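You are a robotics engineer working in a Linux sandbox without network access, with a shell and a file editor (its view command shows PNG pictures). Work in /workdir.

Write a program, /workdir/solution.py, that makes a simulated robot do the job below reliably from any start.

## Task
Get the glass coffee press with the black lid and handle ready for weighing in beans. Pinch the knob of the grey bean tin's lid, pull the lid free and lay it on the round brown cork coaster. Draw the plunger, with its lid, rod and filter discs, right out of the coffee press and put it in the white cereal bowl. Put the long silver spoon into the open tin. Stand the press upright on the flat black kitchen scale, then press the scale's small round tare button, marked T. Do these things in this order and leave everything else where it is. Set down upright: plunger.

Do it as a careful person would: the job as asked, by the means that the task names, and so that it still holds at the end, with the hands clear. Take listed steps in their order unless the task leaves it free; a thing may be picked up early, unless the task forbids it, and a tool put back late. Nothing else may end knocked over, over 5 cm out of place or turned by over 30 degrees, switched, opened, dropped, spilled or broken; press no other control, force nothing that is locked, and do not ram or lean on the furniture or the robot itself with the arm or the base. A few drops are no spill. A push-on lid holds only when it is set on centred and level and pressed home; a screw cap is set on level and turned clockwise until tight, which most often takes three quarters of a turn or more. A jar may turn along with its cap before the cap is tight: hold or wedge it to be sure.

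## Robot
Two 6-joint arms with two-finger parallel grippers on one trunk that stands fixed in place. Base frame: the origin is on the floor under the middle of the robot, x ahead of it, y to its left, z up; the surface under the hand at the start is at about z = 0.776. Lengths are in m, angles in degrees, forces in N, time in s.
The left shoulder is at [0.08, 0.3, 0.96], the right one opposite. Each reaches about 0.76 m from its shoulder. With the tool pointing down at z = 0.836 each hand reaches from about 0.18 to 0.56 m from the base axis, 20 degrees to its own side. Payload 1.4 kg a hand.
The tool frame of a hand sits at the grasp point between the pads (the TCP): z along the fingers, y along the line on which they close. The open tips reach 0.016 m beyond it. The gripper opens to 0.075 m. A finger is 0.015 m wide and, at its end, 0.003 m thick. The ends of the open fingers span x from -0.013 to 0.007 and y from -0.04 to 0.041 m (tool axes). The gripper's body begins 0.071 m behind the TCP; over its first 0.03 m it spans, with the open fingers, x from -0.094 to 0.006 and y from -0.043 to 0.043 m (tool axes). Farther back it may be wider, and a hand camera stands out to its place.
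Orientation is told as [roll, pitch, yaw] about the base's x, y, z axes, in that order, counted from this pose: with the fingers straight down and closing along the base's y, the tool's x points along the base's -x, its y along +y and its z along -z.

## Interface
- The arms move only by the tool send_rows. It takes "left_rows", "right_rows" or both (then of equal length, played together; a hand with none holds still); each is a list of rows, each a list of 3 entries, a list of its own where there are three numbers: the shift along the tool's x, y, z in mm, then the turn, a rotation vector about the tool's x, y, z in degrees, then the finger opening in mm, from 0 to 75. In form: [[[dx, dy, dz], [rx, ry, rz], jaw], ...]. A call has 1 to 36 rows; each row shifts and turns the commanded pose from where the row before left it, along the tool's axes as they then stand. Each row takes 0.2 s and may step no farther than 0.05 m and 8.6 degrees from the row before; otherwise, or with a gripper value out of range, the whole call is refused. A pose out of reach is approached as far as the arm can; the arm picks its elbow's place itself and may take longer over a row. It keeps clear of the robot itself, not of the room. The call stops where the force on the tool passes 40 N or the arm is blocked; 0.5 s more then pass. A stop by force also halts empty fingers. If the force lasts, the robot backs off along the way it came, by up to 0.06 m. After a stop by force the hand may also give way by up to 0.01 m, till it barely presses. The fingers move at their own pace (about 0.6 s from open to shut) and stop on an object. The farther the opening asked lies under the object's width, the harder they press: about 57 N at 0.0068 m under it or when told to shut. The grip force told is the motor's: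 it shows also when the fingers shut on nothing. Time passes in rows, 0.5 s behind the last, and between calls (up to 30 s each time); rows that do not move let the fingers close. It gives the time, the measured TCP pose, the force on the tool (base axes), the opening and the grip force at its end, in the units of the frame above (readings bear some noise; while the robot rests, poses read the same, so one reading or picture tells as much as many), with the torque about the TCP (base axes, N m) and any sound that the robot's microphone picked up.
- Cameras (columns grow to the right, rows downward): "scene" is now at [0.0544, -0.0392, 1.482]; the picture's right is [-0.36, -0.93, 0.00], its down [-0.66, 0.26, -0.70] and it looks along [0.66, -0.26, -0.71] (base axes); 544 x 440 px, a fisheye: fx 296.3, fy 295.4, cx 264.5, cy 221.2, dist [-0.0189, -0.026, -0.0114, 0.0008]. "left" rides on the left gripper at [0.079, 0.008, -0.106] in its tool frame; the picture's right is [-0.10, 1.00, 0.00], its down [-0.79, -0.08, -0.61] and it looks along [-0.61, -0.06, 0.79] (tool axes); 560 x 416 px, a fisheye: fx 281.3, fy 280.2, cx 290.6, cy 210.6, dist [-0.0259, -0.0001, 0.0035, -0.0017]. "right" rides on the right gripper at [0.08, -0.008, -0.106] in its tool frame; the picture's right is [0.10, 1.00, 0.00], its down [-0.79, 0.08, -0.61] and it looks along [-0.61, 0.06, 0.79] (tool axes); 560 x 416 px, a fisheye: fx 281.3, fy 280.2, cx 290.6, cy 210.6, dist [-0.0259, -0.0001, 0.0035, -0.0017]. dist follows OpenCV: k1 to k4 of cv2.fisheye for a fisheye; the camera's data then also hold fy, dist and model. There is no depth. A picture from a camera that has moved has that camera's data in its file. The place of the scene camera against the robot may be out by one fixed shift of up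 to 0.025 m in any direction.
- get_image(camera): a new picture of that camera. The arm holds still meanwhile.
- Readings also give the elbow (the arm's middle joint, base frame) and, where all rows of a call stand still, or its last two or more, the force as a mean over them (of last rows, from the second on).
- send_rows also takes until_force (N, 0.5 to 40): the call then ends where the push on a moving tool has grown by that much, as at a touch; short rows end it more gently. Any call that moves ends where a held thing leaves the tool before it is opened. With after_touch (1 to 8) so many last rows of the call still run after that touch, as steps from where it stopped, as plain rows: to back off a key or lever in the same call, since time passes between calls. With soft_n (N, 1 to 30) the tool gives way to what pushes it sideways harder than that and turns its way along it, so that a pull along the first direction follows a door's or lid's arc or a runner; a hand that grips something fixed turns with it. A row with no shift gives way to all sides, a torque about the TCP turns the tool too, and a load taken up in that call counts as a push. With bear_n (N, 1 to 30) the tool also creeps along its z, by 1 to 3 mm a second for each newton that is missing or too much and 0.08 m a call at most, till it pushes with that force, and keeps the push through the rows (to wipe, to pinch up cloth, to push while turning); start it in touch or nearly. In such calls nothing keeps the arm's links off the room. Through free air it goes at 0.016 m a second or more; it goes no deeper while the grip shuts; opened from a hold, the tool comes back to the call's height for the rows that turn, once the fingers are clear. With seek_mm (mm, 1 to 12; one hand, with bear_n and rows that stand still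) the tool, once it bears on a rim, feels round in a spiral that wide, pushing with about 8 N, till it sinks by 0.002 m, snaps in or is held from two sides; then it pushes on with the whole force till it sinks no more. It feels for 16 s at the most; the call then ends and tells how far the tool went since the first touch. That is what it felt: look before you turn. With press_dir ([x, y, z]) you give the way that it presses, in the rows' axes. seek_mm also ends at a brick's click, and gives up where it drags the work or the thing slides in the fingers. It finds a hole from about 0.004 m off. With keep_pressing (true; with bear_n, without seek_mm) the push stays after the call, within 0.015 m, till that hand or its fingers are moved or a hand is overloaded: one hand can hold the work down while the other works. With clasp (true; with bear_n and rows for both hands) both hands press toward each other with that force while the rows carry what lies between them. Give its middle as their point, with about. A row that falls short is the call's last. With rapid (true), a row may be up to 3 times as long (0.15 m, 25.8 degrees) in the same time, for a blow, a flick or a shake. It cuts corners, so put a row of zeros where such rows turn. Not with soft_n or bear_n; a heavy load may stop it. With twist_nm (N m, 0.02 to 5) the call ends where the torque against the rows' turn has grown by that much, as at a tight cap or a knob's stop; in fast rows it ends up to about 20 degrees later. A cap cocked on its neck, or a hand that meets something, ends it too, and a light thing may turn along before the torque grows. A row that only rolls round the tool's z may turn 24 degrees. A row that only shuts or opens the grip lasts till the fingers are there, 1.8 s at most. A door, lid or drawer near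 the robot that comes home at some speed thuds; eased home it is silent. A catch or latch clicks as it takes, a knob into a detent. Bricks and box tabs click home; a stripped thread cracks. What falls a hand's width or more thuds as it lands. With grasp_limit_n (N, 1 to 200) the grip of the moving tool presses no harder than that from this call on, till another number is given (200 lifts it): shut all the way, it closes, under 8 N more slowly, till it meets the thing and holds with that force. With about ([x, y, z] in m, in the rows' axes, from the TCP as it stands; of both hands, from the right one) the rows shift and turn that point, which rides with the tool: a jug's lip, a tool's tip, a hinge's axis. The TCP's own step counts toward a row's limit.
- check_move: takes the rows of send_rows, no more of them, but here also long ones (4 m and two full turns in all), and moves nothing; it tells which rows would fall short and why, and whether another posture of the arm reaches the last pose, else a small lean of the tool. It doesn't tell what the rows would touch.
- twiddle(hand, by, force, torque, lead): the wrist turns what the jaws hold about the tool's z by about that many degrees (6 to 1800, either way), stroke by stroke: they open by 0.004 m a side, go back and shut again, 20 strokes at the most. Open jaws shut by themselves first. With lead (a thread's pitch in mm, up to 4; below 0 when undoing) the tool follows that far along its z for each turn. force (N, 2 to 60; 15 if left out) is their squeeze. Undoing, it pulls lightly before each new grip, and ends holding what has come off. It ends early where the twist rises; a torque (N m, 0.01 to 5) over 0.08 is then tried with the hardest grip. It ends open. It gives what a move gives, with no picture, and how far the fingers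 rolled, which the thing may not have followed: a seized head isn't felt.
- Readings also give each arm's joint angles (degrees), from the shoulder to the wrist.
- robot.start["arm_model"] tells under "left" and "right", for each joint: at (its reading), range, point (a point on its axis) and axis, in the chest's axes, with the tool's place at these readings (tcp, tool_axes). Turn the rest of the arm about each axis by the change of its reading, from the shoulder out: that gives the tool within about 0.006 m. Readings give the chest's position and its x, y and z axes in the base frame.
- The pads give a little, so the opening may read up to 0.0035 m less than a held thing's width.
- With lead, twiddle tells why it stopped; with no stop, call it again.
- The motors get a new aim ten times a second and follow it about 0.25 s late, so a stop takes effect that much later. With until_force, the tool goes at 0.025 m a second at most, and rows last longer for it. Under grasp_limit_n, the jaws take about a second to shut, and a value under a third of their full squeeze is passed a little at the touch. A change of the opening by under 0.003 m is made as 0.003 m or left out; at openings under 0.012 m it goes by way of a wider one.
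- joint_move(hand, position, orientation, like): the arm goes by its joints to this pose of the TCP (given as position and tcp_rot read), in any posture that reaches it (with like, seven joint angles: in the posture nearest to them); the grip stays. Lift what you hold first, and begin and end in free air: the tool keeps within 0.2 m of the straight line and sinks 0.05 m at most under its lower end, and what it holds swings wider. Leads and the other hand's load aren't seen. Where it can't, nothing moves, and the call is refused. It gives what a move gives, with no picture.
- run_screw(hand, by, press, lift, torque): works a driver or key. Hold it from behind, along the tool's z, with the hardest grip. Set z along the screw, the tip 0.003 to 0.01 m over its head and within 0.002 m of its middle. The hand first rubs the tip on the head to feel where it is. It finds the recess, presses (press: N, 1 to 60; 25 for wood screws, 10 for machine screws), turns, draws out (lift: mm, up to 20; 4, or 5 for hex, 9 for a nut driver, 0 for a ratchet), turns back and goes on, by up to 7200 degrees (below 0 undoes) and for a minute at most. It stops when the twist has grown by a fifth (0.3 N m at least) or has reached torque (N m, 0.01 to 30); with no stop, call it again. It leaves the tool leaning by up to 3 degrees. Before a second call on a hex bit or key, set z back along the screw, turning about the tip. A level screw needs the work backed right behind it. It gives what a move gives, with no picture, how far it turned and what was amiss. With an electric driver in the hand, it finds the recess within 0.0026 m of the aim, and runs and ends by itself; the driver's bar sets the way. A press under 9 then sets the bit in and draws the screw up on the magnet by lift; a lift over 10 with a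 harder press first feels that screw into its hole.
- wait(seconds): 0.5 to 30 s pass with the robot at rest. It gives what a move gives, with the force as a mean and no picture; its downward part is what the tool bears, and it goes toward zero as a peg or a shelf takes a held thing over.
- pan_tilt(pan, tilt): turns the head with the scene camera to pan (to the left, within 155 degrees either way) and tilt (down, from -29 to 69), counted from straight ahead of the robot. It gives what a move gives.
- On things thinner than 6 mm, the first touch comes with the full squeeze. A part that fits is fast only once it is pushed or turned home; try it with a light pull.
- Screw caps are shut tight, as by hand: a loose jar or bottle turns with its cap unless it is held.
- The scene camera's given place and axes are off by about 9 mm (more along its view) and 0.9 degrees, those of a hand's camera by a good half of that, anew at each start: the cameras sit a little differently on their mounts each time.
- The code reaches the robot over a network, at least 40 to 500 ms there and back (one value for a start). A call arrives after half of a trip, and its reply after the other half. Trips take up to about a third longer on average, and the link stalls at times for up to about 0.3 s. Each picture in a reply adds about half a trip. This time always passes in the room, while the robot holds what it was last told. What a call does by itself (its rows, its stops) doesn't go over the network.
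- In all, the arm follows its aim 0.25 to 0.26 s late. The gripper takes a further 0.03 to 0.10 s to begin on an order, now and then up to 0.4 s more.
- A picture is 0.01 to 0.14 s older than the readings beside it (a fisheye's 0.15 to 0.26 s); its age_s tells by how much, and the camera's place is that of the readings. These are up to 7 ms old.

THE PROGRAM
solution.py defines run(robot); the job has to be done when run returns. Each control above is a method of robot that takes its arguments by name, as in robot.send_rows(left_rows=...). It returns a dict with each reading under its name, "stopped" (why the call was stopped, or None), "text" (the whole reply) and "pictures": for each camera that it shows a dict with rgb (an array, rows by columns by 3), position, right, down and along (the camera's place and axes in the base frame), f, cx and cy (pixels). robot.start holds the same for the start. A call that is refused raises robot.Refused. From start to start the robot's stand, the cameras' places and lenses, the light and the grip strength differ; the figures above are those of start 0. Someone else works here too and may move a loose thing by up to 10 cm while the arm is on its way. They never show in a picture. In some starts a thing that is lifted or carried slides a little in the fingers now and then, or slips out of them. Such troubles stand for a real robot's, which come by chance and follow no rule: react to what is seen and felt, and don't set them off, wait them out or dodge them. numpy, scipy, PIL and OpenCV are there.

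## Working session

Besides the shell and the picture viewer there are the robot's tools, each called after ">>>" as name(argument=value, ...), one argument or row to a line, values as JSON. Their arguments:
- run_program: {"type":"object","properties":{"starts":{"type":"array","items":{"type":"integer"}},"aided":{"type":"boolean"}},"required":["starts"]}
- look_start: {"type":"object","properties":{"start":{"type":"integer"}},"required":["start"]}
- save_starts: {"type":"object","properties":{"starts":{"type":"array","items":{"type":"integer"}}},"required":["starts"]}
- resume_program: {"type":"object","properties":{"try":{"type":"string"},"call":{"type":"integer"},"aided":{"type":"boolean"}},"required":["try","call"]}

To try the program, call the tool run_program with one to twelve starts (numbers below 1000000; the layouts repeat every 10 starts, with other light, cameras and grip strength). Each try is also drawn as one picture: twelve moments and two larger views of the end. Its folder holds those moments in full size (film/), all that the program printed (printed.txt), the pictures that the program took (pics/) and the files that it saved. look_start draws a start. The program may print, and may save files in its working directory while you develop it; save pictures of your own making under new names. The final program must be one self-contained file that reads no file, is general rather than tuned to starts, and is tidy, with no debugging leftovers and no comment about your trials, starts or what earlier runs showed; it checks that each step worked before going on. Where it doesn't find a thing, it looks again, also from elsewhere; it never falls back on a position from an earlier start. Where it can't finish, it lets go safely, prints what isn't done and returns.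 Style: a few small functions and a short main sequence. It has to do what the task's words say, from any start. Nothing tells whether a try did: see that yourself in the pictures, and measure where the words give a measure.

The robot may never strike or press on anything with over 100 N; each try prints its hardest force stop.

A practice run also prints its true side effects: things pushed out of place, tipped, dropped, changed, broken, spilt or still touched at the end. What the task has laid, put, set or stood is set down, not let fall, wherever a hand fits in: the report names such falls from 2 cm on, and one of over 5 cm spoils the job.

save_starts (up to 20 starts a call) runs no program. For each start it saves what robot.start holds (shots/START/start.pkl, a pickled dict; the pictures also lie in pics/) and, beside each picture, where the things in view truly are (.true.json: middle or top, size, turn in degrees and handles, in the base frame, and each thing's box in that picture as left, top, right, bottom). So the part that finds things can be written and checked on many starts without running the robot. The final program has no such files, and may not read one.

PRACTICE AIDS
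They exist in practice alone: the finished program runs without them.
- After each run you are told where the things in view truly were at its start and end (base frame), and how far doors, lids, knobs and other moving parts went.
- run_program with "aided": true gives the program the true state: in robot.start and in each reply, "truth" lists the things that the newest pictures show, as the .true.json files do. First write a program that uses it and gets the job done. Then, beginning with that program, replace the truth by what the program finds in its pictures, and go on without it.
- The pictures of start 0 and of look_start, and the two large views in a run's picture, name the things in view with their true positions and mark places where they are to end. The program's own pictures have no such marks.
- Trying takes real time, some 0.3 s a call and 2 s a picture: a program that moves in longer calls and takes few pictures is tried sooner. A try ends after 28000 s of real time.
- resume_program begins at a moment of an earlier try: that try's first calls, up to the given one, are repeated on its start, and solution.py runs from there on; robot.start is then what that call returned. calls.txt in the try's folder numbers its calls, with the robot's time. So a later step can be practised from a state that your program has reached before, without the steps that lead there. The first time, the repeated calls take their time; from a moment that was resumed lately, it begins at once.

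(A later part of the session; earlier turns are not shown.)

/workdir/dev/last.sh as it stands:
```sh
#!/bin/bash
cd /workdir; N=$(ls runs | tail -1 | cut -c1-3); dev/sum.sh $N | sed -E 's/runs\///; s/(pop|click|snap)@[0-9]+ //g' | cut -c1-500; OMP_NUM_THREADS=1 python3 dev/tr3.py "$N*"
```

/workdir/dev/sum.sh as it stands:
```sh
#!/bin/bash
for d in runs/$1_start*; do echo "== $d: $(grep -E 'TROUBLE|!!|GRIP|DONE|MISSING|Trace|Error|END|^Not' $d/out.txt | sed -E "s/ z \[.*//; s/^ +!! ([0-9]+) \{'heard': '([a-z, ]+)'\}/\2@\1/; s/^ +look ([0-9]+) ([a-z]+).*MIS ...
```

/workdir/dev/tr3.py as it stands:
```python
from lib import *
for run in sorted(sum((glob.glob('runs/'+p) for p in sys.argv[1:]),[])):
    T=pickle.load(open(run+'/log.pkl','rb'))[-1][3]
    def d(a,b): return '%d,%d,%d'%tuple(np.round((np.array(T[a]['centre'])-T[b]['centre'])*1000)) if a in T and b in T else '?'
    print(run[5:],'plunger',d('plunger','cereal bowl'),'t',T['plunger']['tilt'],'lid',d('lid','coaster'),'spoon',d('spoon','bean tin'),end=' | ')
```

>>> run_program(
  starts=[1091,1055,1065,1085],
  aided=true,
)

```text
start 1091: the program ran to its end; ended at 390 s after 179 calls; force stops 0; side effects: none; picture: runs/052_start1091/film.png
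truly, at the start (base frame, m): bean tin middle [0.584, -0.191, 0.828], turned -95.0 degrees; plunger middle [0.565, -0.41, 0.906], turned -95.0 degrees; cereal bowl middle [0.58, -0.592, 0.817], turned -95.0 degrees; spoon middle [0.675, -0.068, 0.792], turned -95.0 degrees; coffee press middle [0.563, -0.437, 0.869], turned -95.0 degrees; kitchen scale pan top [0.808, -0.361, 0.801], turned -95.0 degrees; lid middle [0.584, -0.191, 0.881], turned -95.0 degrees; coaster middle [0.509, -0.064, 0.786], turned -95.0 degrees; clear plastic bag middle [0.728, 0.328, 0.784], its own corners [[0.593, 0.483, 0.785], [0.605, 0.159, 0.784], [0.863, 0.168, 0.786], [0.851, 0.493, 0.785]], 100% lying open; kitchen scale middle [0.79, -0.359, 0.792], turned -95.0 degrees; saucer middle [0.682, 0.599, 0.793], turned -15.0 degrees
truly, at the end (base frame, m): bean tin middle [0.583, -0.19, 0.828], turned -94.0 degrees; plunger middle [0.579, -0.594, 0.899], turned -121.0 degrees; cereal bowl middle [0.58, -0.593, 0.817], turned -93.0 degrees; spoon middle [0.585, -0.159, 0.86], turned -116.0 degrees; coffee press middle [0.797, -0.386, 0.887], turned -104.0 degrees; kitchen scale pan top [0.808, -0.361, 0.801], turned -95.0 degrees; kitchen scale tare button middle [0.7, -0.407, 0.802], slid to -0.0 (shut 0.0, open 0.002)
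truly, parts that move: kitchen scale tare button slides from 0 (shut) to 2 (open) mm: -0 at the start, -0 to 2 on the way, -0 at the end; kettle switch turns from 0 (shut) to 14 (open) degrees: 0 at the start, 0 to 0 on the way, 0 at the end; kettle lid turns from 0 (shut) to 82 (open) degrees: -0 at the start, -0 to -0 on the way, -0 at the end; top cutlery unit drawer slides from 0 (shut) to 437 (open) mm: 0 at the start, 0 to 0 on the way, 0 at the end; second cutlery unit drawer slides from 0 (shut) to 437 (open) mm: 0 at the start, 0 to 0 on the way, 0 at the end

start 1055: the program ran to its end; ended at 402 s after 196 calls; force stops 0; side effects: none; picture: runs/052_start1055/film.png
truly, at the start (base frame, m): bean tin middle [0.591, -0.162, 0.827], turned -91.0 degrees; plunger middle [0.586, -0.382, 0.906], turned -91.0 degrees; cereal bowl middle [0.612, -0.563, 0.816], turned -91.0 degrees; spoon middle [0.674, -0.034, 0.791], turned -91.0 degrees; coffee press middle [0.585, -0.409, 0.869], turned -91.0 degrees; kitchen scale pan top [0.825, -0.317, 0.8], turned -91.0 degrees; lid middle [0.591, -0.162, 0.88], turned -91.0 degrees; coaster middle [0.508, -0.04, 0.785], turned -91.0 degrees; clear plastic bag middle [0.702, 0.365, 0.783], its own corners [[0.558, 0.511, 0.785], [0.591, 0.188, 0.784], [0.847, 0.214, 0.785], [0.815, 0.537, 0.784]], 100% lying open; saucer middle [0.64, 0.632, 0.793], turned -11.0 degrees; kitchen scale middle [0.807, -0.317, 0.791], turned -91.0 degrees
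truly, at the end (base frame, m): bean tin middle [0.59, -0.162, 0.827], turned -91.0 degrees; plunger middle [0.613, -0.563, 0.899], turned -113.0 degrees; cereal bowl middle [0.611, -0.563, 0.816], turned -91.0 degrees; spoon middle [0.591, -0.131, 0.86], turned -109.0 degrees; coffee press middle [0.802, -0.344, 0.887], turned -101.0 degrees; kitchen scale pan top [0.825, -0.317, 0.8], turned -91.0 degrees; kitchen scale tare button middle [0.72, -0.37, 0.802], slid to -0.0 (shut 0.0, open 0.002)
truly, parts that move: kitchen scale tare button slides from 0 (shut) to 2 (open) mm: -0 at the start, -0 to 1.4 on the way, -0 at the end; kettle switch turns from 0 (shut) to 14 (open) degrees: 0 at the start, 0 to 0 on the way, 0 at the end; kettle lid turns from 0 (shut) to 82 (open) degrees: -0 at the start, -0 to -0 on the way, -0 at the end; top cutlery unit drawer slides from 0 (shut) to 437 (open) mm: 0 at the start, 0 to 0 on the way, 0 at the end; second cutlery unit drawer slides from 0 (shut) to 437 (open) mm: 0 at the start, 0 to 0 on the way, 0 at the end

start 1065: the program ran to its end; ended at 340 s after 174 calls; force stops 0; side effects: none; picture: runs/052_start1065/film.png
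truly, at the start (base frame, m): bean tin middle [0.591, -0.162, 0.827], turned -91.0 degrees; plunger middle [0.586, -0.382, 0.905], turned -91.0 degrees; cereal bowl middle [0.612, -0.563, 0.816], turned -91.0 degrees; spoon middle [0.674, -0.034, 0.791], turned -91.0 degrees; coffee press middle [0.585, -0.409, 0.868], turned -91.0 degrees; kitchen scale pan top [0.825, -0.317, 0.8], turned -91.0 degrees; lid middle [0.591, -0.162, 0.88], turned -91.0 degrees; coaster middle [0.508, -0.04, 0.785], turned -91.0 degrees; clear plastic bag middle [0.702, 0.365, 0.783], its own corners [[0.558, 0.511, 0.784], [0.591, 0.188, 0.783], [0.847, 0.214, 0.785], [0.815, 0.537, 0.784]], 100% lying open; saucer middle [0.64, 0.632, 0.792], turned -11.0 degrees; kitchen scale middle [0.807, -0.317, 0.791], turned -91.0 degrees
truly, at the end (base frame, m): bean tin middle [0.59, -0.162, 0.827], turned -91.0 degrees; plunger middle [0.611, -0.564, 0.898], turned -110.0 degrees; cereal bowl middle [0.611, -0.563, 0.816], turned -90.0 degrees; spoon middle [0.591, -0.132, 0.858], turned -109.0 degrees; coffee press middle [0.803, -0.343, 0.886], turned -100.0 degrees; kitchen scale pan top [0.825, -0.317, 0.8], turned -91.0 degrees; kitchen scale tare button middle [0.72, -0.37, 0.801], slid to -0.0 (shut 0.0, open 0.002)
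truly, parts that move: kitchen scale tare button slides from 0 (shut) to 2 (open) mm: -0 at the start, -0 to 2 on the way, -0 at the end; kettle switch turns from 0 (shut) to 14 (open) degrees: 0 at the start, 0 to 0 on the way, 0 at the end; kettle lid turns from 0 (shut) to 82 (open) degrees: -0 at the start, -0 to -0 on the way, -0 at the end; top cutlery unit drawer slides from 0 (shut) to 437 (open) mm: 0 at the start, 0 to 0 on the way, 0 at the end; second cutlery unit drawer slides from 0 (shut) to 437 (open) mm: 0 at the start, 0 to 0 on the way, 0 at the end

start 1085: the program ran to its end; ended at 348 s after 184 calls; force stops 0; side effects: none; picture: runs/052_start1085/film.png
truly, at the start (base frame, m): bean tin middle [0.591, -0.162, 0.828], turned -91.0 degrees; plunger middle [0.586, -0.382, 0.906], turned -91.0 degrees; cereal bowl middle [0.612, -0.563, 0.817], turned -91.0 degrees; spoon middle [0.674, -0.034, 0.792], turned -91.0 degrees; coffee press middle [0.585, -0.409, 0.869], turned -91.0 degrees; kitchen scale pan top [0.825, -0.317, 0.801], turned -91.0 degrees; lid middle [0.591, -0.162, 0.881], turned -91.0 degrees; coaster middle [0.508, -0.04, 0.786], turned -91.0 degrees; clear plastic bag middle [0.702, 0.365, 0.784], its own corners [[0.558, 0.511, 0.785], [0.591, 0.188, 0.784], [0.847, 0.214, 0.786], [0.815, 0.537, 0.785]], 100% lying open; saucer middle [0.64, 0.632, 0.793], turned -11.0 degrees; kitchen scale middle [0.807, -0.317, 0.792], turned -91.0 degrees
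truly, at the end (base frame, m): bean tin middle [0.59, -0.162, 0.828], turned -91.0 degrees; plunger middle [0.612, -0.563, 0.899], turned -108.0 degrees; cereal bowl middle [0.612, -0.563, 0.817], turned -91.0 degrees; spoon middle [0.59, -0.132, 0.859], turned -111.0 degrees; coffee press middle [0.805, -0.343, 0.887], turned -101.0 degrees; kitchen scale pan top [0.825, -0.317, 0.801], turned -91.0 degrees; kitchen scale tare button middle [0.72, -0.37, 0.802], slid to -0.0 (shut 0.0, open 0.002)
truly, parts that move: kitchen scale tare button slides from 0 (shut) to 2 (open) mm: -0 at the start, -0 to 2 on the way, -0 at the end; kettle switch turns from 0 (shut) to 14 (open) degrees: 0 at the start, 0 to 0 on the way, 0 at the end; kettle lid turns from 0 (shut) to 82 (open) degrees: -0 at the start, -0 to -0 on the way, -0 at the end; top cutlery unit drawer slides from 0 (shut) to 437 (open) mm: 0 at the start, 0 to 0 on the way, 0 at the end; second cutlery unit drawer slides from 0 (shut) to 437 (open) mm: 0 at the start, 0 to 0 on the way, 0 at the end
```

```bash
cd /workdir && dev/last.sh; grep -A14 "DONE press" runs/052_start1055/out.txt | cut -c1-200; grep -A40 "GRIP plunger" runs/052_start1091/out.txt | cut -c1-170 | sed -n 9,36p; grep -hE "bear [0-9]+ . [0-9.]+ -(7|14|26) " runs/0[345]*/out.txt | awk '{print $6}' | sort | uniq -c
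```

```text
== 052_start1055: r [lid] r !!54 T: stopped in row 9 (right hand): the held thing left the tool T: the plunger slipped r [plunger] l [spoon] r [press] [tare] END cpu 34 
== 052_start1065: r [lid] r [plunger] l [spoon] r [press] [tare] END cpu 33 
== 052_start1085: r [lid] r [plunger] l [spoon] r [press] [tare] END cpu 43 
== 052_start1091: r [lid] r [plunger] l [spoon] r [press] [tare] END cpu 43 
052_start1055 plunger 2,0,83 t 2 lid 2,1,25 spoon 1,31,33 | 052_start1065 plunger 0,-1,82 t 1 lid 2,2,25 spoon 1,30,31 | 052_start1085 plunger 0,0,82 t 1 lid 3,1,25 spoon 0,30,31 | 052_start1091 plunger -1,-1,82 t 1 lid -3,5,25 spoon 2,31,32 | DONE press
  look 42 scene lid:0.67/133(3,3,-2) press:0.92/138(4,-2,-1 y0) scale:0.65/89(5,-2,-2 y0) tin:0.61/83(3,-1,-2) bowl:0.83/76(0,-5,-2) plunger:0.80/101(1,-5,-3 t2/2) 
  stroke scale 0.67 right [ 0.    0.77 -0.64] [ 0.055 -0.086  0.02 ]
    . reach 185 r 381.0 err [0 1 0] 0.5 lag [-0.2 -0.6  0.3  0.9 -0.   0.2] Fz -1.1 w 0.0 q [-7 35 89  8 87 -4]
  look 43 right press:0.77/143(4,-5,-1 y0) scale:0.59/101(4,-4,-2 y0) tin:0.75/36(3,-1,-2) bowl:0.45/45(0,-5,-2) plunger:0.84/58(1,-5,-3 t2/2) 
    . reach 187 r 383.6 err [-1  0  1] 0.2 lag [-0.2 -0.7  0.3 -0.1 -0.4 -0.3] Fz 0.9 w 0.0 q [-6 55 68  9 88 -3]
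  look 44 right press:0.79/79(4,-4,-1 y0) scale:0.62/101(5,-4,-2 y0) 
    . move 189 r 387.0 err [-1  0  2] 0.2 lag [-0.3 -1.2  1.4 -0.9 -0.5 -0.5] Fz 0.6 w 0.0 q [-6 67 49 17 88 -3]
    . settle 189 r 387.0 err [-1  0  2] 0.2 lag [-0.3 -1.2  1.4 -0.9 -0.5 -0.5] Fz 0.6 w 0.0 q [-6 67 49 17 88 -3]
    . move 190 r 388.8 err [4 0 8] 0.9 lag [-0.1 -0.5 -0.5  1.1 -0.2 -0.2] Fz 1.8 w 0.0 q [-6 68 47 15 88 -3]
    !! 191 {'heard': 'click'}
    . bear 191 r 390.9 -7 lag [-0.1 -3.7 -1.2 -7.4 -0.4 -0.2] Fz 7.8 w 0.0 q [-6 68 48 13 88 -3]
    . bear 192 r 393.0 0.0 lag [-0.1 -0.4  0.3 -0.8 -0.1 -0. ] Fz -0.4 w 0.0 q [-6 68 48 13 88 -2]
    . move 193 r 396.1 err [-1  0 -6] 0.6 lag [ 0.2  1.  -0.3  0.6  0.4  0.4] Fz -0.7 w 0.0 q [-6 55 66  9 88 -2]
  look 45 right press:0.45/98(4,-4,-1 y0) scale:0.52/101(6,-4,-2 y0) 
    . set_jaw 49 r 100.6 0 lag [-0.1 -0.3  0.2  0.2  0.1 -0.1] Fz 1.0 w 0.0296 q [-14  15 108  -7  83  -2]
    . bear 50 r 101.8 1.3 lag [ 0.   0.1  0.6  1.6  0.3 -0.1] Fz -1.7 w 0.0296 q [-14  15 108  -7  84  -2]
    . move 51 r 109.0 err [ 1  0 -1] 0.2 lag [ 0.1 -0.   1.1  0.5  0.1  0.1] Fz -4.8 w 0.0298 q [-14  17  64  35  83  -2]
    . set_jaw 52 r 110.7 0 lag [ 0.1 -0.   1.1  0.5  0.1  0.1] Fz -3.8 w 0.0298 q [-14  17  64  35  83  -2]
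  look 11 right plunger:0.85/113(4,-5,-2) 
      route room 52/57 obst 24 up 0.00 0.16 cpu 0.1
    . reach 54 r 116.8 err [-1 -2  0] 0.6 lag [ 0.1 -0.2  0.6  1.2 -0.2 -0. ] Fz 1.8 w 0.0298 q [-29  30  72  12  93   3]
  look 12 right plunger:0.78/113(3,-4,0) 
  look 13 scene lid:0.75/134(8,0,-2) plunger:0.97/26(3,-5,1) press:0.80/201(9,-5,-2 y0) scale:0.72/107(11,-5,-3 y0) tin:0.73/95(8,-3,-3) bowl:0.71/57(8,-10,-3) 
    . move 57 r 119.7 err [ 0  1 -7] 0.8 lag [-0.2  0.6  0.4  0.9 -0.3 -0.3] Fz 0.5 w 0.0298 q [-28  30  73  12  94   3]
    . move 58 r 122.8 err [0 0 1] 0.4 lag [ 0.1 -0.  -0.3  2.2  0.2 -0.1] Fz 1.0 w 0.0298 q [-28  31  84  -1  95   3]
    . settle 58 r 122.8 err [0 0 1] 0.4 lag [ 0.1 -0.  -0.3  2.2  0.2 -0.1] Fz 1.0 w 0.0298 q [-28  31  84  -1  95   3]
    . move 59 r 124.6 err [ 2 -2 12] 1.8 lag [ 0.2 -0.6 -0.5  1.2  0.4  0.1] Fz 3.0 w 0.0298 q [-28  31  86  -5  94   3]
    . bear 60 r 126.4 -2.5 lag [ 0.2 -2.2 -1.3 -2.7  0.2  0. ] Fz 5.4 w 0.0298 q [-28  32  87  -5  94   3]
    . bed_in 61 r 132.3 None lag [ 0.1 -1.8 -0.8 -4.2 -0.1  0.1] Fz 3.1 w 0.0298 q [-28  32  87  -6  94   3]
  look 14 right plunger:0.72/113(5,-6,-1 t3/2) 
    . steer [ 34. -22. -38.] [0.5889, -0.595, 0.983] [2.1, -2.2, 5.7]
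    . bed_in 64 r 140.8 None lag [ 0.1 -1.6 -0.9 -4.8  0.   0.3] Fz 2.6 w 0.0298 q [-28  31  92 -12  94   3]
  look 15 right plunger:0.79/110(4,-6,-1 t2/1) 
    . steer [ 18. -10. -20.] [0.5866, -0.5939, 0.9832] [3.4, -1.0, 5.3]
    . bed_in 67 r 149.1 None lag [ 0.1 -1.5 -1.1 -4.7  0.1  0.3] Fz 3.6 w 0.0298 q [-28  30  94 -15  94   3]
  look 16 right plunger:0.84/108(4,-6,-1) 
    . bear 69 r 151.5 0.0 lag [ 0.1 -0.6 -0.2 -1.9  0.1  0.3] Fz 1.8 w 0.0298 q [-28  30  94 -15  94   3]
    . set_jaw 71 r 155.4 30.3 lag [ 0.1  0.  -0.1 -0.1 -0.  -0. ] Fz 0.0 w 0.0308 q [-28  30  94 -15  94   3]
    . set_jaw 72 r 157.1 33.8 lag [ 0.1  0.  -0.1 -0.1 -0.  -0. ] Fz -0.3 w 0.0338 q [-28  30  94 -15  94   3]
    . set_jaw 73 r 159.1 60 lag [ 0.1  0.  -0.1 -0.1 -0.  -0. ] Fz 0.0 w 0.0598 q [-28  30  94 -15  94   3]
    . move 74 r 161.9 err [ 1  0 -2] 0.2 lag [-0.3  0.9 -0.4  0.3 -0.6 -0.2] Fz -0.5 w 0.0598 q [-28  20 105 -17  94   3]
  released lid(8,0,-2) plunger(9,-8,-3) press(9,-5,-2 y0) scale(11,-5,-3 y0) tin(8,-3,-3) coaster(3,1,-3) bowl(8,-9,-3)
     34 -7
```

```bash
cd /workdir && cat src/p*.py > solution.py && awk 'length>120' solution.py; grep -nE "truth|open\(|pickle|print\(|DEBUG|start [0-9]|trial run" solution.py; python3 -m pyflakes solution.py 2>&1 | head; python3 -c "import solution; print('ok')"; wc -l solution.py; cp solution.py tmp/solution_v2.py; rm -rf tmp/src_v2; cp -r src tmp/src_v2
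```

```text
1413:            print(f"Not done ({reason}):", "; ".join(words for words, _, _ in STEPS[done:]))
python3.13: No module named pyflakes
ok
1415 solution.py
```

>>> run_program(
  starts=[400,401,402,403,404,405,406,407,408,409],
)

```text
start 400: the program ran to its end; ended at 396 s after 204 calls; force stops 0; side effects: none; picture: runs/053_start400/film.png
truly, at the start (base frame, m): bean tin middle [0.44, 0.135, 0.826], turned -94.0 degrees; plunger middle [0.424, -0.085, 0.904], turned -94.0 degrees; cereal bowl middle [0.441, -0.267, 0.815], turned -94.0 degrees; spoon middle [0.529, 0.259, 0.79], turned -94.0 degrees; coffee press middle [0.422, -0.112, 0.867], turned -94.0 degrees; kitchen scale pan top [0.667, -0.032, 0.799], turned -94.0 degrees; kitchen scale tare button middle [0.559, -0.079, 0.8], slid to -0.0 (shut 0.0, open 0.002); coaster middle [0.363, 0.26, 0.784], turned -94.0 degrees; lid middle [0.44, 0.135, 0.879], turned -94.0 degrees; mug middle [0.424, -0.516, 0.828], turned -154.0 degrees; top cutlery unit drawer middle [0.5, -0.415, 0.661], slid to 0.0 (shut 0.0, open 0.437); kettle middle [0.635, -0.443, 0.895], turned -114.0 degrees; kettle base middle [0.648, -0.415, 0.792], turned -114.0 degrees; kettle lid middle [0.647, -0.418, 0.995], turned to -0.0 degrees (shut 0.0, open 82.0); kitchen scale middle [0.649, -0.031, 0.79], turned -94.0 degrees; second cutlery unit drawer middle [0.5, -0.415, 0.532], slid to 0.0 (shut 0.0, open 0.437)
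truly, at the end (base frame, m): bean tin middle [0.439, 0.132, 0.826], turned -94.0 degrees; plunger middle [0.442, -0.266, 0.897], turned -121.0 degrees; cereal bowl middle [0.441, -0.267, 0.815], turned -94.0 degrees; spoon middle [0.463, 0.117, 0.857], turned 147.0 degrees; coffee press middle [0.675, -0.058, 0.885], turned -83.0 degrees; kitchen scale tare button middle [0.559, -0.079, 0.8], slid to -0.0 (shut 0.0, open 0.002); mug middle [0.424, -0.516, 0.828], turned -154.0 degrees; mug middle [0.351, -0.699, 0.828], turned -94.0 degrees; microwave door middle [0.437, -0.796, 0.922], turned to 0.0 degrees (shut 0.0, open 100.0); lid middle [0.365, 0.26, 0.809], turned -73.0 degrees; coaster middle [0.364, 0.26, 0.784], turned -94.0 degrees; kettle switch middle [0.537, -0.426, 0.819], turned to 0.0 degrees (shut 0.0, open 14.0); kettle lid middle [0.647, -0.418, 0.995], turned to -0.0 degrees (shut 0.0, open 82.0)
truly, parts that move: kitchen scale tare button slides from 0 (shut) to 2 (open) mm: -0 at the start, -0 to 2 on the way, -0 at the end; top cutlery unit drawer slides from 0 (shut) to 437 (open) mm: 0 at the start, 0 to 0 on the way, 0 at the end; kettle lid turns from 0 (shut) to 82 (open) degrees: -0 at the start, -0 to -0 on the way, -0 at the end; second cutlery unit drawer slides from 0 (shut) to 437 (open) mm: 0 at the start, 0 to 0 on the way, 0 at the end; microwave door turns from 0 (shut) to 100 (open) degrees: 0 at the start, 0 to 0 on the way, 0 at the end; kettle switch turns from 0 (shut) to 14 (open) degrees: 0 at the start, 0 to 0 on the way, 0 at the end

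start 401: the program ran to its end; ended at 322 s after 180 calls; force stops 0; side effects: none; picture: runs/053_start401/film.png
truly, at the start (base frame, m): bean tin middle [0.505, 0.067, 0.82], turned -95.0 degrees; plunger middle [0.487, -0.153, 0.898], turned -95.0 degrees; cereal bowl middle [0.501, -0.335, 0.809], turned -95.0 degrees; spoon middle [0.596, 0.189, 0.784], turned -95.0 degrees; coffee press middle [0.485, -0.179, 0.861], turned -95.0 degrees; kitchen scale pan top [0.73, -0.103, 0.793], turned -95.0 degrees; coaster middle [0.431, 0.193, 0.778], turned -95.0 degrees; lid middle [0.505, 0.067, 0.873], turned -95.0 degrees; kettle switch middle [0.595, -0.495, 0.813], turned to 0.0 degrees (shut 0.0, open 14.0); mug middle [0.48, -0.584, 0.822], turned -155.0 degrees; top cutlery unit drawer middle [0.558, -0.483, 0.656], slid to 0.0 (shut 0.0, open 0.437); kettle middle [0.692, -0.514, 0.889], turned -115.0 degrees; kettle base middle [0.706, -0.486, 0.786], turned -115.0 degrees; kettle lid middle [0.705, -0.489, 0.99], turned to -0.0 degrees (shut 0.0, open 82.0); kitchen scale middle [0.712, -0.102, 0.784], turned -95.0 degrees; clear plastic bag middle [0.65, 0.586, 0.776], its own corners [[0.515, 0.741, 0.777], [0.527, 0.416, 0.776], [0.785, 0.426, 0.778], [0.772, 0.75, 0.777]], 100% lying open
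truly, at the end (base frame, m): bean tin middle [0.506, 0.066, 0.82], turned -94.0 degrees; plunger middle [0.502, -0.335, 0.891], turned -109.0 degrees; cereal bowl middle [0.501, -0.335, 0.809], turned -95.0 degrees; spoon middle [0.534, 0.051, 0.855], turned 138.0 degrees; coffee press middle [0.739, -0.132, 0.879], turned -85.0 degrees; kitchen scale pan top [0.73, -0.103, 0.793], turned -95.0 degrees; kitchen scale tare button middle [0.622, -0.149, 0.794], slid to -0.0 (shut 0.0, open 0.002); mug middle [0.48, -0.584, 0.822], turned -155.0 degrees; mug middle [0.405, -0.766, 0.822], turned -95.0 degrees; kettle switch middle [0.595, -0.495, 0.813], turned to 0.0 degrees (shut 0.0, open 14.0)
truly, parts that move: kettle switch turns from 0 (shut) to 14 (open) degrees: 0 at the start, 0 to 0 on the way, 0 at the end; top cutlery unit drawer slides from 0 (shut) to 437 (open) mm: 0 at the start, 0 to 0 on the way, 0 at the end; kettle lid turns from 0 (shut) to 82 (open) degrees: -0 at the start, -0 to -0 on the way, -0 at the end; second cutlery unit drawer slides from 0 (shut) to 437 (open) mm: 0 at the start, 0 to 0 on the way, 0 at the end; kitchen scale tare button slides from 0 (shut) to 2 (open) mm: -0 at the start, -0 to 2 on the way, -0 at the end

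start 402: the program ran to its end; ended at 306 s after 172 calls; force stops 0; side effects: none; picture: runs/053_start402/film.png
truly, at the start (base frame, m): bean tin middle [0.474, 0.108, 0.824], turned -94.0 degrees; plunger middle [0.457, -0.111, 0.902], turned -94.0 degrees; cereal bowl middle [0.474, -0.293, 0.813], turned -94.0 degrees; spoon middle [0.564, 0.232, 0.788], turned -94.0 degrees; coffee press middle [0.455, -0.138, 0.866], turned -94.0 degrees; kitchen scale pan top [0.7, -0.059, 0.797], turned -94.0 degrees; kitchen scale tare button middle [0.592, -0.106, 0.798], slid to -0.0 (shut 0.0, open 0.002); coaster middle [0.399, 0.234, 0.782], turned -94.0 degrees; lid middle [0.474, 0.108, 0.877], turned -94.0 degrees; mug middle [0.455, -0.542, 0.827], turned -154.0 degrees; top cutlery unit drawer middle [0.532, -0.441, 0.66], slid to 0.0 (shut 0.0, open 0.437); kettle middle [0.666, -0.471, 0.893], turned -114.0 degrees; kettle base middle [0.679, -0.442, 0.791], turned -114.0 degrees; kettle lid middle [0.678, -0.445, 0.994], turned to -0.0 degrees (shut 0.0, open 82.0); kitchen scale middle [0.682, -0.058, 0.788], turned -94.0 degrees; second cutlery unit drawer middle [0.532, -0.441, 0.531], slid to 0.0 (shut 0.0, open 0.437)
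truly, at the end (base frame, m): bean tin middle [0.474, 0.108, 0.824], turned -94.0 degrees; plunger middle [0.473, -0.293, 0.896], turned -120.0 degrees; cereal bowl middle [0.474, -0.293, 0.813], turned -94.0 degrees; spoon middle [0.499, 0.094, 0.855], turned 150.0 degrees; coffee press middle [0.707, -0.087, 0.884], turned -85.0 degrees; kitchen scale tare button middle [0.592, -0.106, 0.798], slid to -0.0 (shut 0.0, open 0.002); mug middle [0.455, -0.542, 0.827], turned -154.0 degrees; mug middle [0.381, -0.725, 0.827], turned -94.0 degrees; microwave door middle [0.467, -0.823, 0.92], turned to 0.0 degrees (shut 0.0, open 100.0); kettle switch middle [0.568, -0.453, 0.817], turned to 0.0 degrees (shut 0.0, open 14.0); lid middle [0.402, 0.236, 0.807], turned -74.0 degrees; coaster middle [0.399, 0.235, 0.782], turned -94.0 degrees
truly, parts that move: kitchen scale tare button slides from 0 (shut) to 2 (open) mm: -0 at the start, -0 to 2 on the way, -0 at the end; top cutlery unit drawer slides from 0 (shut) to 437 (open) mm: 0 at the start, 0 to 0 on the way, 0 at the end; kettle lid turns from 0 (shut) to 82 (open) degrees: -0 at the start, -0 to -0 on the way, -0 at the end; second cutlery unit drawer slides from 0 (shut) to 437 (open) mm: 0 at the start, 0 to 0 on the way, 0 at the end; microwave door turns from 0 (shut) to 100 (open) degrees: 0 at the start, 0 to 0 on the way, 0 at the end; kettle switch turns from 0 (shut) to 14 (open) degrees: 0 at the start, 0 to 0 on the way, 0 at the end

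start 403: the program ran to its end; ended at 311 s after 169 calls; force stops 0; side effects: none; picture: runs/053_start403/film.png
truly, at the start (base frame, m): bean tin middle [0.472, 0.111, 0.809], turned -96.0 degrees; plunger middle [0.451, -0.108, 0.887], turned -96.0 degrees; cereal bowl middle [0.463, -0.29, 0.798], turned -96.0 degrees; spoon middle [0.564, 0.233, 0.773], turned -96.0 degrees; coffee press middle [0.448, -0.135, 0.85], turned -96.0 degrees; kitchen scale pan top [0.694, -0.062, 0.782], turned -96.0 degrees; kitchen scale tare button middle [0.585, -0.106, 0.783], slid to -0.0 (shut 0.0, open 0.002); coaster middle [0.399, 0.239, 0.767], turned -96.0 degrees; lid middle [0.472, 0.111, 0.862], turned -96.0 degrees; kettle switch middle [0.554, -0.452, 0.802], turned to 0.0 degrees (shut 0.0, open 14.0); mug middle [0.438, -0.539, 0.811], turned -156.0 degrees; top cutlery unit drawer middle [0.517, -0.44, 0.645], slid to 0.0 (shut 0.0, open 0.437); kettle middle [0.651, -0.472, 0.878], turned -116.0 degrees; kettle lid middle [0.664, -0.447, 0.979], turned to -0.0 degrees (shut 0.0, open 82.0); kettle base middle [0.665, -0.444, 0.775], turned -116.0 degrees; kitchen scale middle [0.676, -0.06, 0.773], turned -96.0 degrees
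truly, at the end (base frame, m): bean tin middle [0.472, 0.111, 0.809], turned -96.0 degrees; plunger middle [0.464, -0.291, 0.88], turned -120.0 degrees; cereal bowl middle [0.463, -0.29, 0.798], turned -96.0 degrees; spoon middle [0.495, 0.094, 0.84], turned 155.0 degrees; coffee press middle [0.701, -0.089, 0.868], turned -87.0 degrees; kitchen scale tare button middle [0.585, -0.106, 0.783], slid to -0.0 (shut 0.0, open 0.002); mug middle [0.438, -0.539, 0.811], turned -156.0 degrees; mug middle [0.36, -0.72, 0.811], turned -96.0 degrees; microwave door middle [0.444, -0.82, 0.905], turned to 0.0 degrees (shut 0.0, open 100.0); kettle switch middle [0.554, -0.452, 0.802], turned to 0.0 degrees (shut 0.0, open 14.0); lid middle [0.403, 0.24, 0.792], turned -76.0 degrees; kettle lid middle [0.664, -0.447, 0.979], turned to -0.0 degrees (shut 0.0, open 82.0); coaster middle [0.4, 0.238, 0.767], turned -96.0 degrees
truly, parts that move: kitchen scale tare button slides from 0 (shut) to 2 (open) mm: -0 at the start, -0 to 2 on the way, -0 at the end; kettle switch turns from 0 (shut) to 14 (open) degrees: 0 at the start, 0 to 0 on the way, 0 at the end; top cutlery unit drawer slides from 0 (shut) to 437 (open) mm: 0 at the start, 0 to 0 on the way, 0 at the end; kettle lid turns from 0 (shut) to 82 (open) degrees: -0 at the start, -0 to -0 on the way, -0 at the end; microwave door turns from 0 (shut) to 100 (open) degrees: 0 at the start, 0 to 0 on the way, 0 at the end; second cutlery unit drawer slides from 0 (shut) to 437 (open) mm: 0 at the start, 0 to 0 on the way, 0 at the end

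start 404: the program ran to its end; ended at 296 s after 169 calls; force stops 0; side effects: none; picture: runs/053_start404/film.png
truly, at the start (base frame, m): bean tin middle [0.493, 0.105, 0.814], turned -90.0 degrees; plunger middle [0.494, -0.115, 0.892], turned -90.0 degrees; cereal bowl middle [0.525, -0.295, 0.803], turned -90.0 degrees; spoon middle [0.573, 0.236, 0.778], turned -90.0 degrees; coffee press middle [0.494, -0.142, 0.855], turned -90.0 degrees; kitchen scale pan top [0.732, -0.044, 0.787], turned -90.0 degrees; kitchen scale tare button middle [0.628, -0.099, 0.788], slid to -0.0 (shut 0.0, open 0.002); coaster middle [0.408, 0.225, 0.772], turned -90.0 degrees; lid middle [0.493, 0.105, 0.867], turned -90.0 degrees; mug middle [0.526, -0.545, 0.816], turned -150.0 degrees; top cutlery unit drawer middle [0.594, -0.438, 0.65], slid to 0.0 (shut 0.0, open 0.437); kettle middle [0.731, -0.457, 0.883], turned -110.0 degrees; kettle lid middle [0.741, -0.43, 0.984], turned to -0.0 degrees (shut 0.0, open 82.0); kettle base middle [0.741, -0.427, 0.78], turned -110.0 degrees; clear plastic bag middle [0.591, 0.635, 0.77], its own corners [[0.443, 0.778, 0.771], [0.484, 0.455, 0.77], [0.74, 0.488, 0.772], [0.699, 0.81, 0.771]], 100% lying open; kitchen scale middle [0.714, -0.044, 0.778], turned -90.0 degrees
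truly, at the end (base frame, m): bean tin middle [0.493, 0.105, 0.814], turned -90.0 degrees; plunger middle [0.525, -0.294, 0.885], turned -107.0 degrees; cereal bowl middle [0.525, -0.295, 0.803], turned -90.0 degrees; spoon middle [0.521, 0.097, 0.845], turned 167.0 degrees; coffee press middle [0.744, -0.071, 0.873], turned -81.0 degrees; kitchen scale tare button middle [0.628, -0.099, 0.788], slid to -0.0 (shut 0.0, open 0.002); mug middle [0.526, -0.545, 0.816], turned -150.0 degrees; mug middle [0.466, -0.733, 0.816], turned -90.0 degrees; lid middle [0.409, 0.225, 0.797], turned -71.0 degrees
truly, parts that move: kitchen scale tare button slides from 0 (shut) to 2 (open) mm: -0 at the start, -0 to 2 on the way, -0 at the end; top cutlery unit drawer slides from 0 (shut) to 437 (open) mm: 0 at the start, 0 to 0 on the way, 0 at the end; kettle lid turns from 0 (shut) to 82 (open) degrees: -0 at the start, -0 to -0 on the way, -0 at the end; kettle switch turns from 0 (shut) to 14 (open) degrees: 0 at the start, 0 to 0 on the way, 0 at the end; second cutlery unit drawer slides from 0 (shut) to 437 (open) mm: 0 at the start, 0 to 0 on the way, 0 at the end

start 405: the program ran to its end; ended at 377 s after 191 calls; force stops 0; side effects: none; picture: runs/053_start405/film.png
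truly, at the start (base frame, m): bean tin middle [0.446, 0.091, 0.82], turned -91.0 degrees; plunger middle [0.441, -0.129, 0.899], turned -91.0 degrees; cereal bowl middle [0.467, -0.309, 0.809], turned -91.0 degrees; spoon middle [0.529, 0.219, 0.784], turned -91.0 degrees; coffee press middle [0.441, -0.155, 0.862], turned -91.0 degrees; kitchen scale pan top [0.681, -0.064, 0.793], turned -91.0 degrees; coaster middle [0.364, 0.213, 0.778], turned -91.0 degrees; lid middle [0.446, 0.091, 0.873], turned -91.0 degrees; kettle switch middle [0.57, -0.464, 0.813], turned to 0.0 degrees (shut 0.0, open 14.0); mug middle [0.462, -0.559, 0.823], turned -151.0 degrees; top cutlery unit drawer middle [0.533, -0.454, 0.656], slid to 0.0 (shut 0.0, open 0.437); kettle middle [0.669, -0.477, 0.889], turned -111.0 degrees; kettle base middle [0.68, -0.447, 0.787], turned -111.0 degrees; kettle lid middle [0.68, -0.451, 0.99], turned to -0.0 degrees (shut 0.0, open 82.0); clear plastic bag middle [0.558, 0.618, 0.776], its own corners [[0.414, 0.765, 0.777], [0.446, 0.442, 0.777], [0.703, 0.467, 0.778], [0.671, 0.79, 0.777]], 100% lying open; kitchen scale middle [0.663, -0.064, 0.784], turned -91.0 degrees
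truly, at the end (base frame, m): bean tin middle [0.442, 0.096, 0.82], turned -90.0 degrees; plunger middle [0.467, -0.309, 0.892], turned -120.0 degrees; cereal bowl middle [0.467, -0.309, 0.809], turned -91.0 degrees; spoon middle [0.48, 0.066, 0.867], turned -69.0 degrees; coffee press middle [0.441, -0.155, 0.862], turned -91.0 degrees; kitchen scale pan top [0.681, -0.064, 0.793], turned -91.0 degrees; kitchen scale tare button middle [0.576, -0.117, 0.794], slid to -0.0 (shut 0.0, open 0.002); mug middle [0.462, -0.559, 0.823], turned -151.0 degrees; mug middle [0.397, -0.746, 0.823], turned -91.0 degrees; lid middle [0.366, 0.213, 0.803], turned -82.0 degrees; coaster middle [0.364, 0.213, 0.778], turned -91.0 degrees; kettle switch middle [0.57, -0.464, 0.813], turned to 0.0 degrees (shut 0.0, open 14.0); clear plastic bag middle [0.558, 0.618, 0.776], its own corners [[0.414, 0.765, 0.777], [0.446, 0.442, 0.777], [0.703, 0.467, 0.778], [0.671, 0.79, 0.777]], 100% lying open; microwave door middle [0.488, -0.839, 0.916], turned to 0.0 degrees (shut 0.0, open 100.0)
truly, parts that move: kettle switch turns from 0 (shut) to 14 (open) degrees: 0 at the start, 0 to 0 on the way, 0 at the end; top cutlery unit drawer slides from 0 (shut) to 437 (open) mm: 0 at the start, 0 to 0 on the way, 0 at the end; kettle lid turns from 0 (shut) to 82 (open) degrees: -0 at the start, -0 to -0 on the way, -0 at the end; second cutlery unit drawer slides from 0 (shut) to 437 (open) mm: 0 at the start, 0 to 0 on the way, 0 at the end; microwave door turns from 0 (shut) to 100 (open) degrees: 0 at the start, 0 to 0 on the way, 0 at the end; kitchen scale tare button slides from 0 (shut) to 2 (open) mm: -0 at the start, -0 to -0 on the way, -0 at the end
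Not done (there is no free way for the right arm): standing the press on the scale; taring the scale

start 406: the program ran to its end; ended at 315 s after 169 calls; force stops 0; side effects: none; picture: runs/053_start406/film.png
truly, at the start (base frame, m): bean tin middle [0.435, 0.138, 0.819], turned -91.0 degrees; plunger middle [0.43, -0.082, 0.897], turned -91.0 degrees; cereal bowl middle [0.456, -0.262, 0.808], turned -91.0 degrees; spoon middle [0.518, 0.267, 0.783], turned -91.0 degrees; coffee press middle [0.429, -0.108, 0.86], turned -91.0 degrees; kitchen scale pan top [0.669, -0.017, 0.792], turned -91.0 degrees; kitchen scale tare button middle [0.564, -0.07, 0.793], slid to -0.0 (shut 0.0, open 0.002); coaster middle [0.352, 0.26, 0.777], turned -91.0 degrees; lid middle [0.435, 0.138, 0.872], turned -91.0 degrees; mug middle [0.45, -0.512, 0.821], turned -151.0 degrees; top cutlery unit drawer middle [0.522, -0.407, 0.655], slid to 0.0 (shut 0.0, open 0.437); kettle middle [0.658, -0.429, 0.888], turned -111.0 degrees; kettle base middle [0.669, -0.4, 0.785], turned -111.0 degrees; kettle lid middle [0.668, -0.403, 0.989], turned to -0.0 degrees (shut 0.0, open 82.0); mug middle [0.386, -0.699, 0.821], turned -91.0 degrees; second cutlery unit drawer middle [0.522, -0.407, 0.525], slid to 0.0 (shut 0.0, open 0.437)
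truly, at the end (base frame, m): bean tin middle [0.435, 0.139, 0.819], turned -91.0 degrees; plunger middle [0.456, -0.263, 0.89], turned -110.0 degrees; cereal bowl middle [0.456, -0.262, 0.808], turned -91.0 degrees; spoon middle [0.458, 0.123, 0.85], turned 152.0 degrees; coffee press middle [0.676, -0.043, 0.878], turned -82.0 degrees; mug middle [0.45, -0.512, 0.821], turned -151.0 degrees; mug middle [0.386, -0.699, 0.821], turned -91.0 degrees; lid middle [0.356, 0.259, 0.802], turned -71.0 degrees; microwave door middle [0.477, -0.792, 0.915], turned to 0.0 degrees (shut 0.0, open 100.0); coaster middle [0.354, 0.261, 0.777], turned -91.0 degrees; kettle switch middle [0.559, -0.417, 0.812], turned to 0.0 degrees (shut 0.0, open 14.0)
truly, parts that move: kitchen scale tare button slides from 0 (shut) to 2 (open) mm: -0 at the start, -0 to 2 on the way, -0 at the end; top cutlery unit drawer slides from 0 (shut) to 437 (open) mm: 0 at the start, 0 to 0 on the way, 0 at the end; kettle lid turns from 0 (shut) to 82 (open) degrees: -0 at the start, -0 to -0 on the way, -0 at the end; second cutlery unit drawer slides from 0 (shut) to 437 (open) mm: 0 at the start, 0 to 0 on the way, 0 at the end; microwave door turns from 0 (shut) to 100 (open) degrees: 0 at the start, 0 to 0 on the way, 0 at the end; kettle switch turns from 0 (shut) to 14 (open) degrees: 0 at the start, 0 to 0 on the way, 0 at the end

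start 407: the program ran to its end; ended at 384 s after 201 calls; force stops 0; side effects: none; picture: runs/053_start407/film.png
truly, at the start (base frame, m): bean tin middle [0.494, 0.117, 0.822], turned -88.0 degrees; plunger middle [0.502, -0.103, 0.901], turned -88.0 degrees; cereal bowl middle [0.538, -0.282, 0.811], turned -88.0 degrees; spoon middle [0.57, 0.25, 0.786], turned -88.0 degrees; coffee press middle [0.503, -0.13, 0.864], turned -88.0 degrees; kitchen scale pan top [0.737, -0.025, 0.795], turned -88.0 degrees; kitchen scale tare button middle [0.635, -0.083, 0.797], slid to -0.0 (shut 0.0, open 0.002); coaster middle [0.405, 0.234, 0.78], turned -88.0 degrees; lid middle [0.494, 0.117, 0.875], turned -88.0 degrees; mug middle [0.546, -0.532, 0.825], turned -148.0 degrees; top cutlery unit drawer middle [0.612, -0.423, 0.658], slid to 0.0 (shut 0.0, open 0.437); kettle middle [0.749, -0.437, 0.891], turned -108.0 degrees; kettle base middle [0.759, -0.407, 0.789], turned -108.0 degrees; kettle lid middle [0.758, -0.411, 0.992], turned to -0.0 degrees (shut 0.0, open 82.0); clear plastic bag middle [0.576, 0.649, 0.778], its own corners [[0.423, 0.787, 0.78], [0.474, 0.466, 0.779], [0.729, 0.507, 0.78], [0.678, 0.828, 0.779]], 100% lying open; mug middle [0.493, -0.722, 0.825], turned -88.0 degrees
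truly, at the end (base frame, m): bean tin middle [0.494, 0.117, 0.822], turned -88.0 degrees; plunger middle [0.539, -0.282, 0.894], turned -98.0 degrees; cereal bowl middle [0.538, -0.282, 0.811], turned -88.0 degrees; spoon middle [0.536, 0.094, 0.869], turned 2.0 degrees; coffee press middle [0.744, -0.052, 0.882], turned -88.0 degrees; kitchen scale pan top [0.737, -0.025, 0.795], turned -88.0 degrees; kitchen scale tare button middle [0.635, -0.083, 0.797], slid to -0.0 (shut 0.0, open 0.002); lid middle [0.407, 0.235, 0.805], turned -68.0 degrees; mug middle [0.493, -0.722, 0.825], turned -88.0 degrees; mug middle [0.546, -0.532, 0.825], turned -148.0 degrees; coaster middle [0.405, 0.234, 0.78], turned -88.0 degrees
truly, parts that move: kitchen scale tare button slides from 0 (shut) to 2 (open) mm: -0 at the start, -0 to 2 on the way, -0 at the end; top cutlery unit drawer slides from 0 (shut) to 437 (open) mm: 0 at the start, 0 to 0 on the way, 0 at the end; kettle lid turns from 0 (shut) to 82 (open) degrees: -0 at the start, -0 to -0 on the way, -0 at the end; second cutlery unit drawer slides from 0 (shut) to 437 (open) mm: 0 at the start, 0 to 0 on the way, 0 at the end; kettle switch turns from 0 (shut) to 14 (open) degrees: 0 at the start, 0 to 0 on the way, 0 at the end

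start 408: the program ran to its end; ended at 414 s after 214 calls; force stops 0; side effects: none; picture: runs/053_start408/film.png
truly, at the start (base frame, m): bean tin middle [0.48, 0.066, 0.823], turned -95.0 degrees; plunger middle [0.462, -0.154, 0.901], turned -95.0 degrees; cereal bowl middle [0.478, -0.335, 0.812], turned -95.0 degrees; spoon middle [0.57, 0.189, 0.787], turned -95.0 degrees; coffee press middle [0.46, -0.18, 0.865], turned -95.0 degrees; kitchen scale pan top [0.705, -0.103, 0.796], turned -95.0 degrees; coaster middle [0.405, 0.192, 0.781], turned -95.0 degrees; lid middle [0.48, 0.066, 0.876], turned -95.0 degrees; mug middle [0.458, -0.585, 0.826], turned -155.0 degrees; top cutlery unit drawer middle [0.535, -0.484, 0.659], slid to 0.0 (shut 0.0, open 0.437); clear plastic bag middle [0.622, 0.585, 0.779], its own corners [[0.487, 0.74, 0.78], [0.5, 0.415, 0.779], [0.758, 0.426, 0.781], [0.744, 0.751, 0.78]], 100% lying open; kettle middle [0.669, -0.514, 0.892], turned -115.0 degrees; kettle base middle [0.682, -0.486, 0.79], turned -115.0 degrees; kettle lid middle [0.681, -0.489, 0.993], turned to -0.0 degrees (shut 0.0, open 82.0); kitchen scale middle [0.687, -0.102, 0.787], turned -95.0 degrees
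truly, at the end (base frame, m): bean tin middle [0.48, 0.066, 0.823], turned -94.0 degrees; plunger middle [0.479, -0.335, 0.895], turned -111.0 degrees; cereal bowl middle [0.478, -0.335, 0.812], turned -95.0 degrees; spoon middle [0.51, 0.062, 0.856], turned -177.0 degrees; coffee press middle [0.712, -0.129, 0.883], turned -86.0 degrees; kitchen scale tare button middle [0.597, -0.15, 0.797], slid to -0.0 (shut 0.0, open 0.002); mug middle [0.458, -0.585, 0.826], turned -155.0 degrees; mug middle [0.383, -0.767, 0.826], turned -95.0 degrees; kettle switch middle [0.572, -0.496, 0.816], turned to 0.0 degrees (shut 0.0, open 14.0); lid middle [0.408, 0.192, 0.806], turned -84.0 degrees; microwave door middle [0.468, -0.865, 0.919], turned to 0.0 degrees (shut 0.0, open 100.0)
truly, parts that move: top cutlery unit drawer slides from 0 (shut) to 437 (open) mm: 0 at the start, 0 to 0 on the way, 0 at the end; kettle lid turns from 0 (shut) to 82 (open) degrees: -0 at the start, -0 to -0 on the way, -0 at the end; microwave door turns from 0 (shut) to 100 (open) degrees: 0 at the start, 0 to 0 on the way, 0 at the end; kettle switch turns from 0 (shut) to 14 (open) degrees: 0 at the start, 0 to 0 on the way, 0 at the end; kitchen scale tare button slides from 0 (shut) to 2 (open) mm: -0 at the start, -0 to 2 on the way, -0 at the end; second cutlery unit drawer slides from 0 (shut) to 437 (open) mm: 0 at the start, 0 to 0 on the way, 0 at the end

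start 409: the program ran to its end; ended at 556 s after 261 calls; force stops 0; side effects: none; picture: runs/053_start409/film.png
truly, at the start (base frame, m): bean tin middle [0.569, -0.204, 0.828], turned -97.0 degrees; plunger middle [0.543, -0.422, 0.906], turned -97.0 degrees; cereal bowl middle [0.551, -0.605, 0.817], turned -97.0 degrees; spoon middle [0.664, -0.084, 0.792], turned -97.0 degrees; coffee press middle [0.54, -0.449, 0.869], turned -97.0 degrees; kitchen scale pan top [0.788, -0.381, 0.801], turned -97.0 degrees; lid middle [0.569, -0.204, 0.881], turned -97.0 degrees; coaster middle [0.499, -0.075, 0.786], turned -97.0 degrees; clear plastic bag middle [0.731, 0.31, 0.784], its own corners [[0.602, 0.469, 0.785], [0.603, 0.145, 0.784], [0.861, 0.145, 0.786], [0.86, 0.47, 0.785]], 100% lying open; kitchen scale middle [0.77, -0.379, 0.792], turned -97.0 degrees; saucer middle [0.695, 0.582, 0.793], turned -17.0 degrees
truly, at the end (base frame, m): bean tin middle [0.573, -0.201, 0.828], turned -95.0 degrees; plunger middle [0.56, -0.609, 0.898], turned -108.0 degrees; cereal bowl middle [0.551, -0.605, 0.817], turned -97.0 degrees; spoon middle [0.595, -0.182, 0.86], turned -133.0 degrees; coffee press middle [0.785, -0.407, 0.887], turned -106.0 degrees; kitchen scale pan top [0.788, -0.381, 0.801], turned -97.0 degrees; kitchen scale tare button middle [0.678, -0.424, 0.802], slid to -0.0 (shut 0.0, open 0.002)
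truly, parts that move: kitchen scale tare button slides from 0 (shut) to 2 (open) mm: -0 at the start, -0 to 2 on the way, -0 at the end; kettle switch turns from 0 (shut) to 14 (open) degrees: 0 at the start, 0 to 0 on the way, 0 at the end; kettle lid turns from 0 (shut) to 82 (open) degrees: -0 at the start, -0 to -0 on the way, -0 at the end; top cutlery unit drawer slides from 0 (shut) to 437 (open) mm: 0 at the start, 0 to 0 on the way, 0 at the end; dry goods cupboard door turns from 0 (shut) to 90 (open) degrees: 0 at the start, 0 to 0 on the way, 0 at the end; second cutlery unit drawer slides from 0 (shut) to 437 (open) mm: 0 at the start, 0 to 0 on the way, 0 at the end
```

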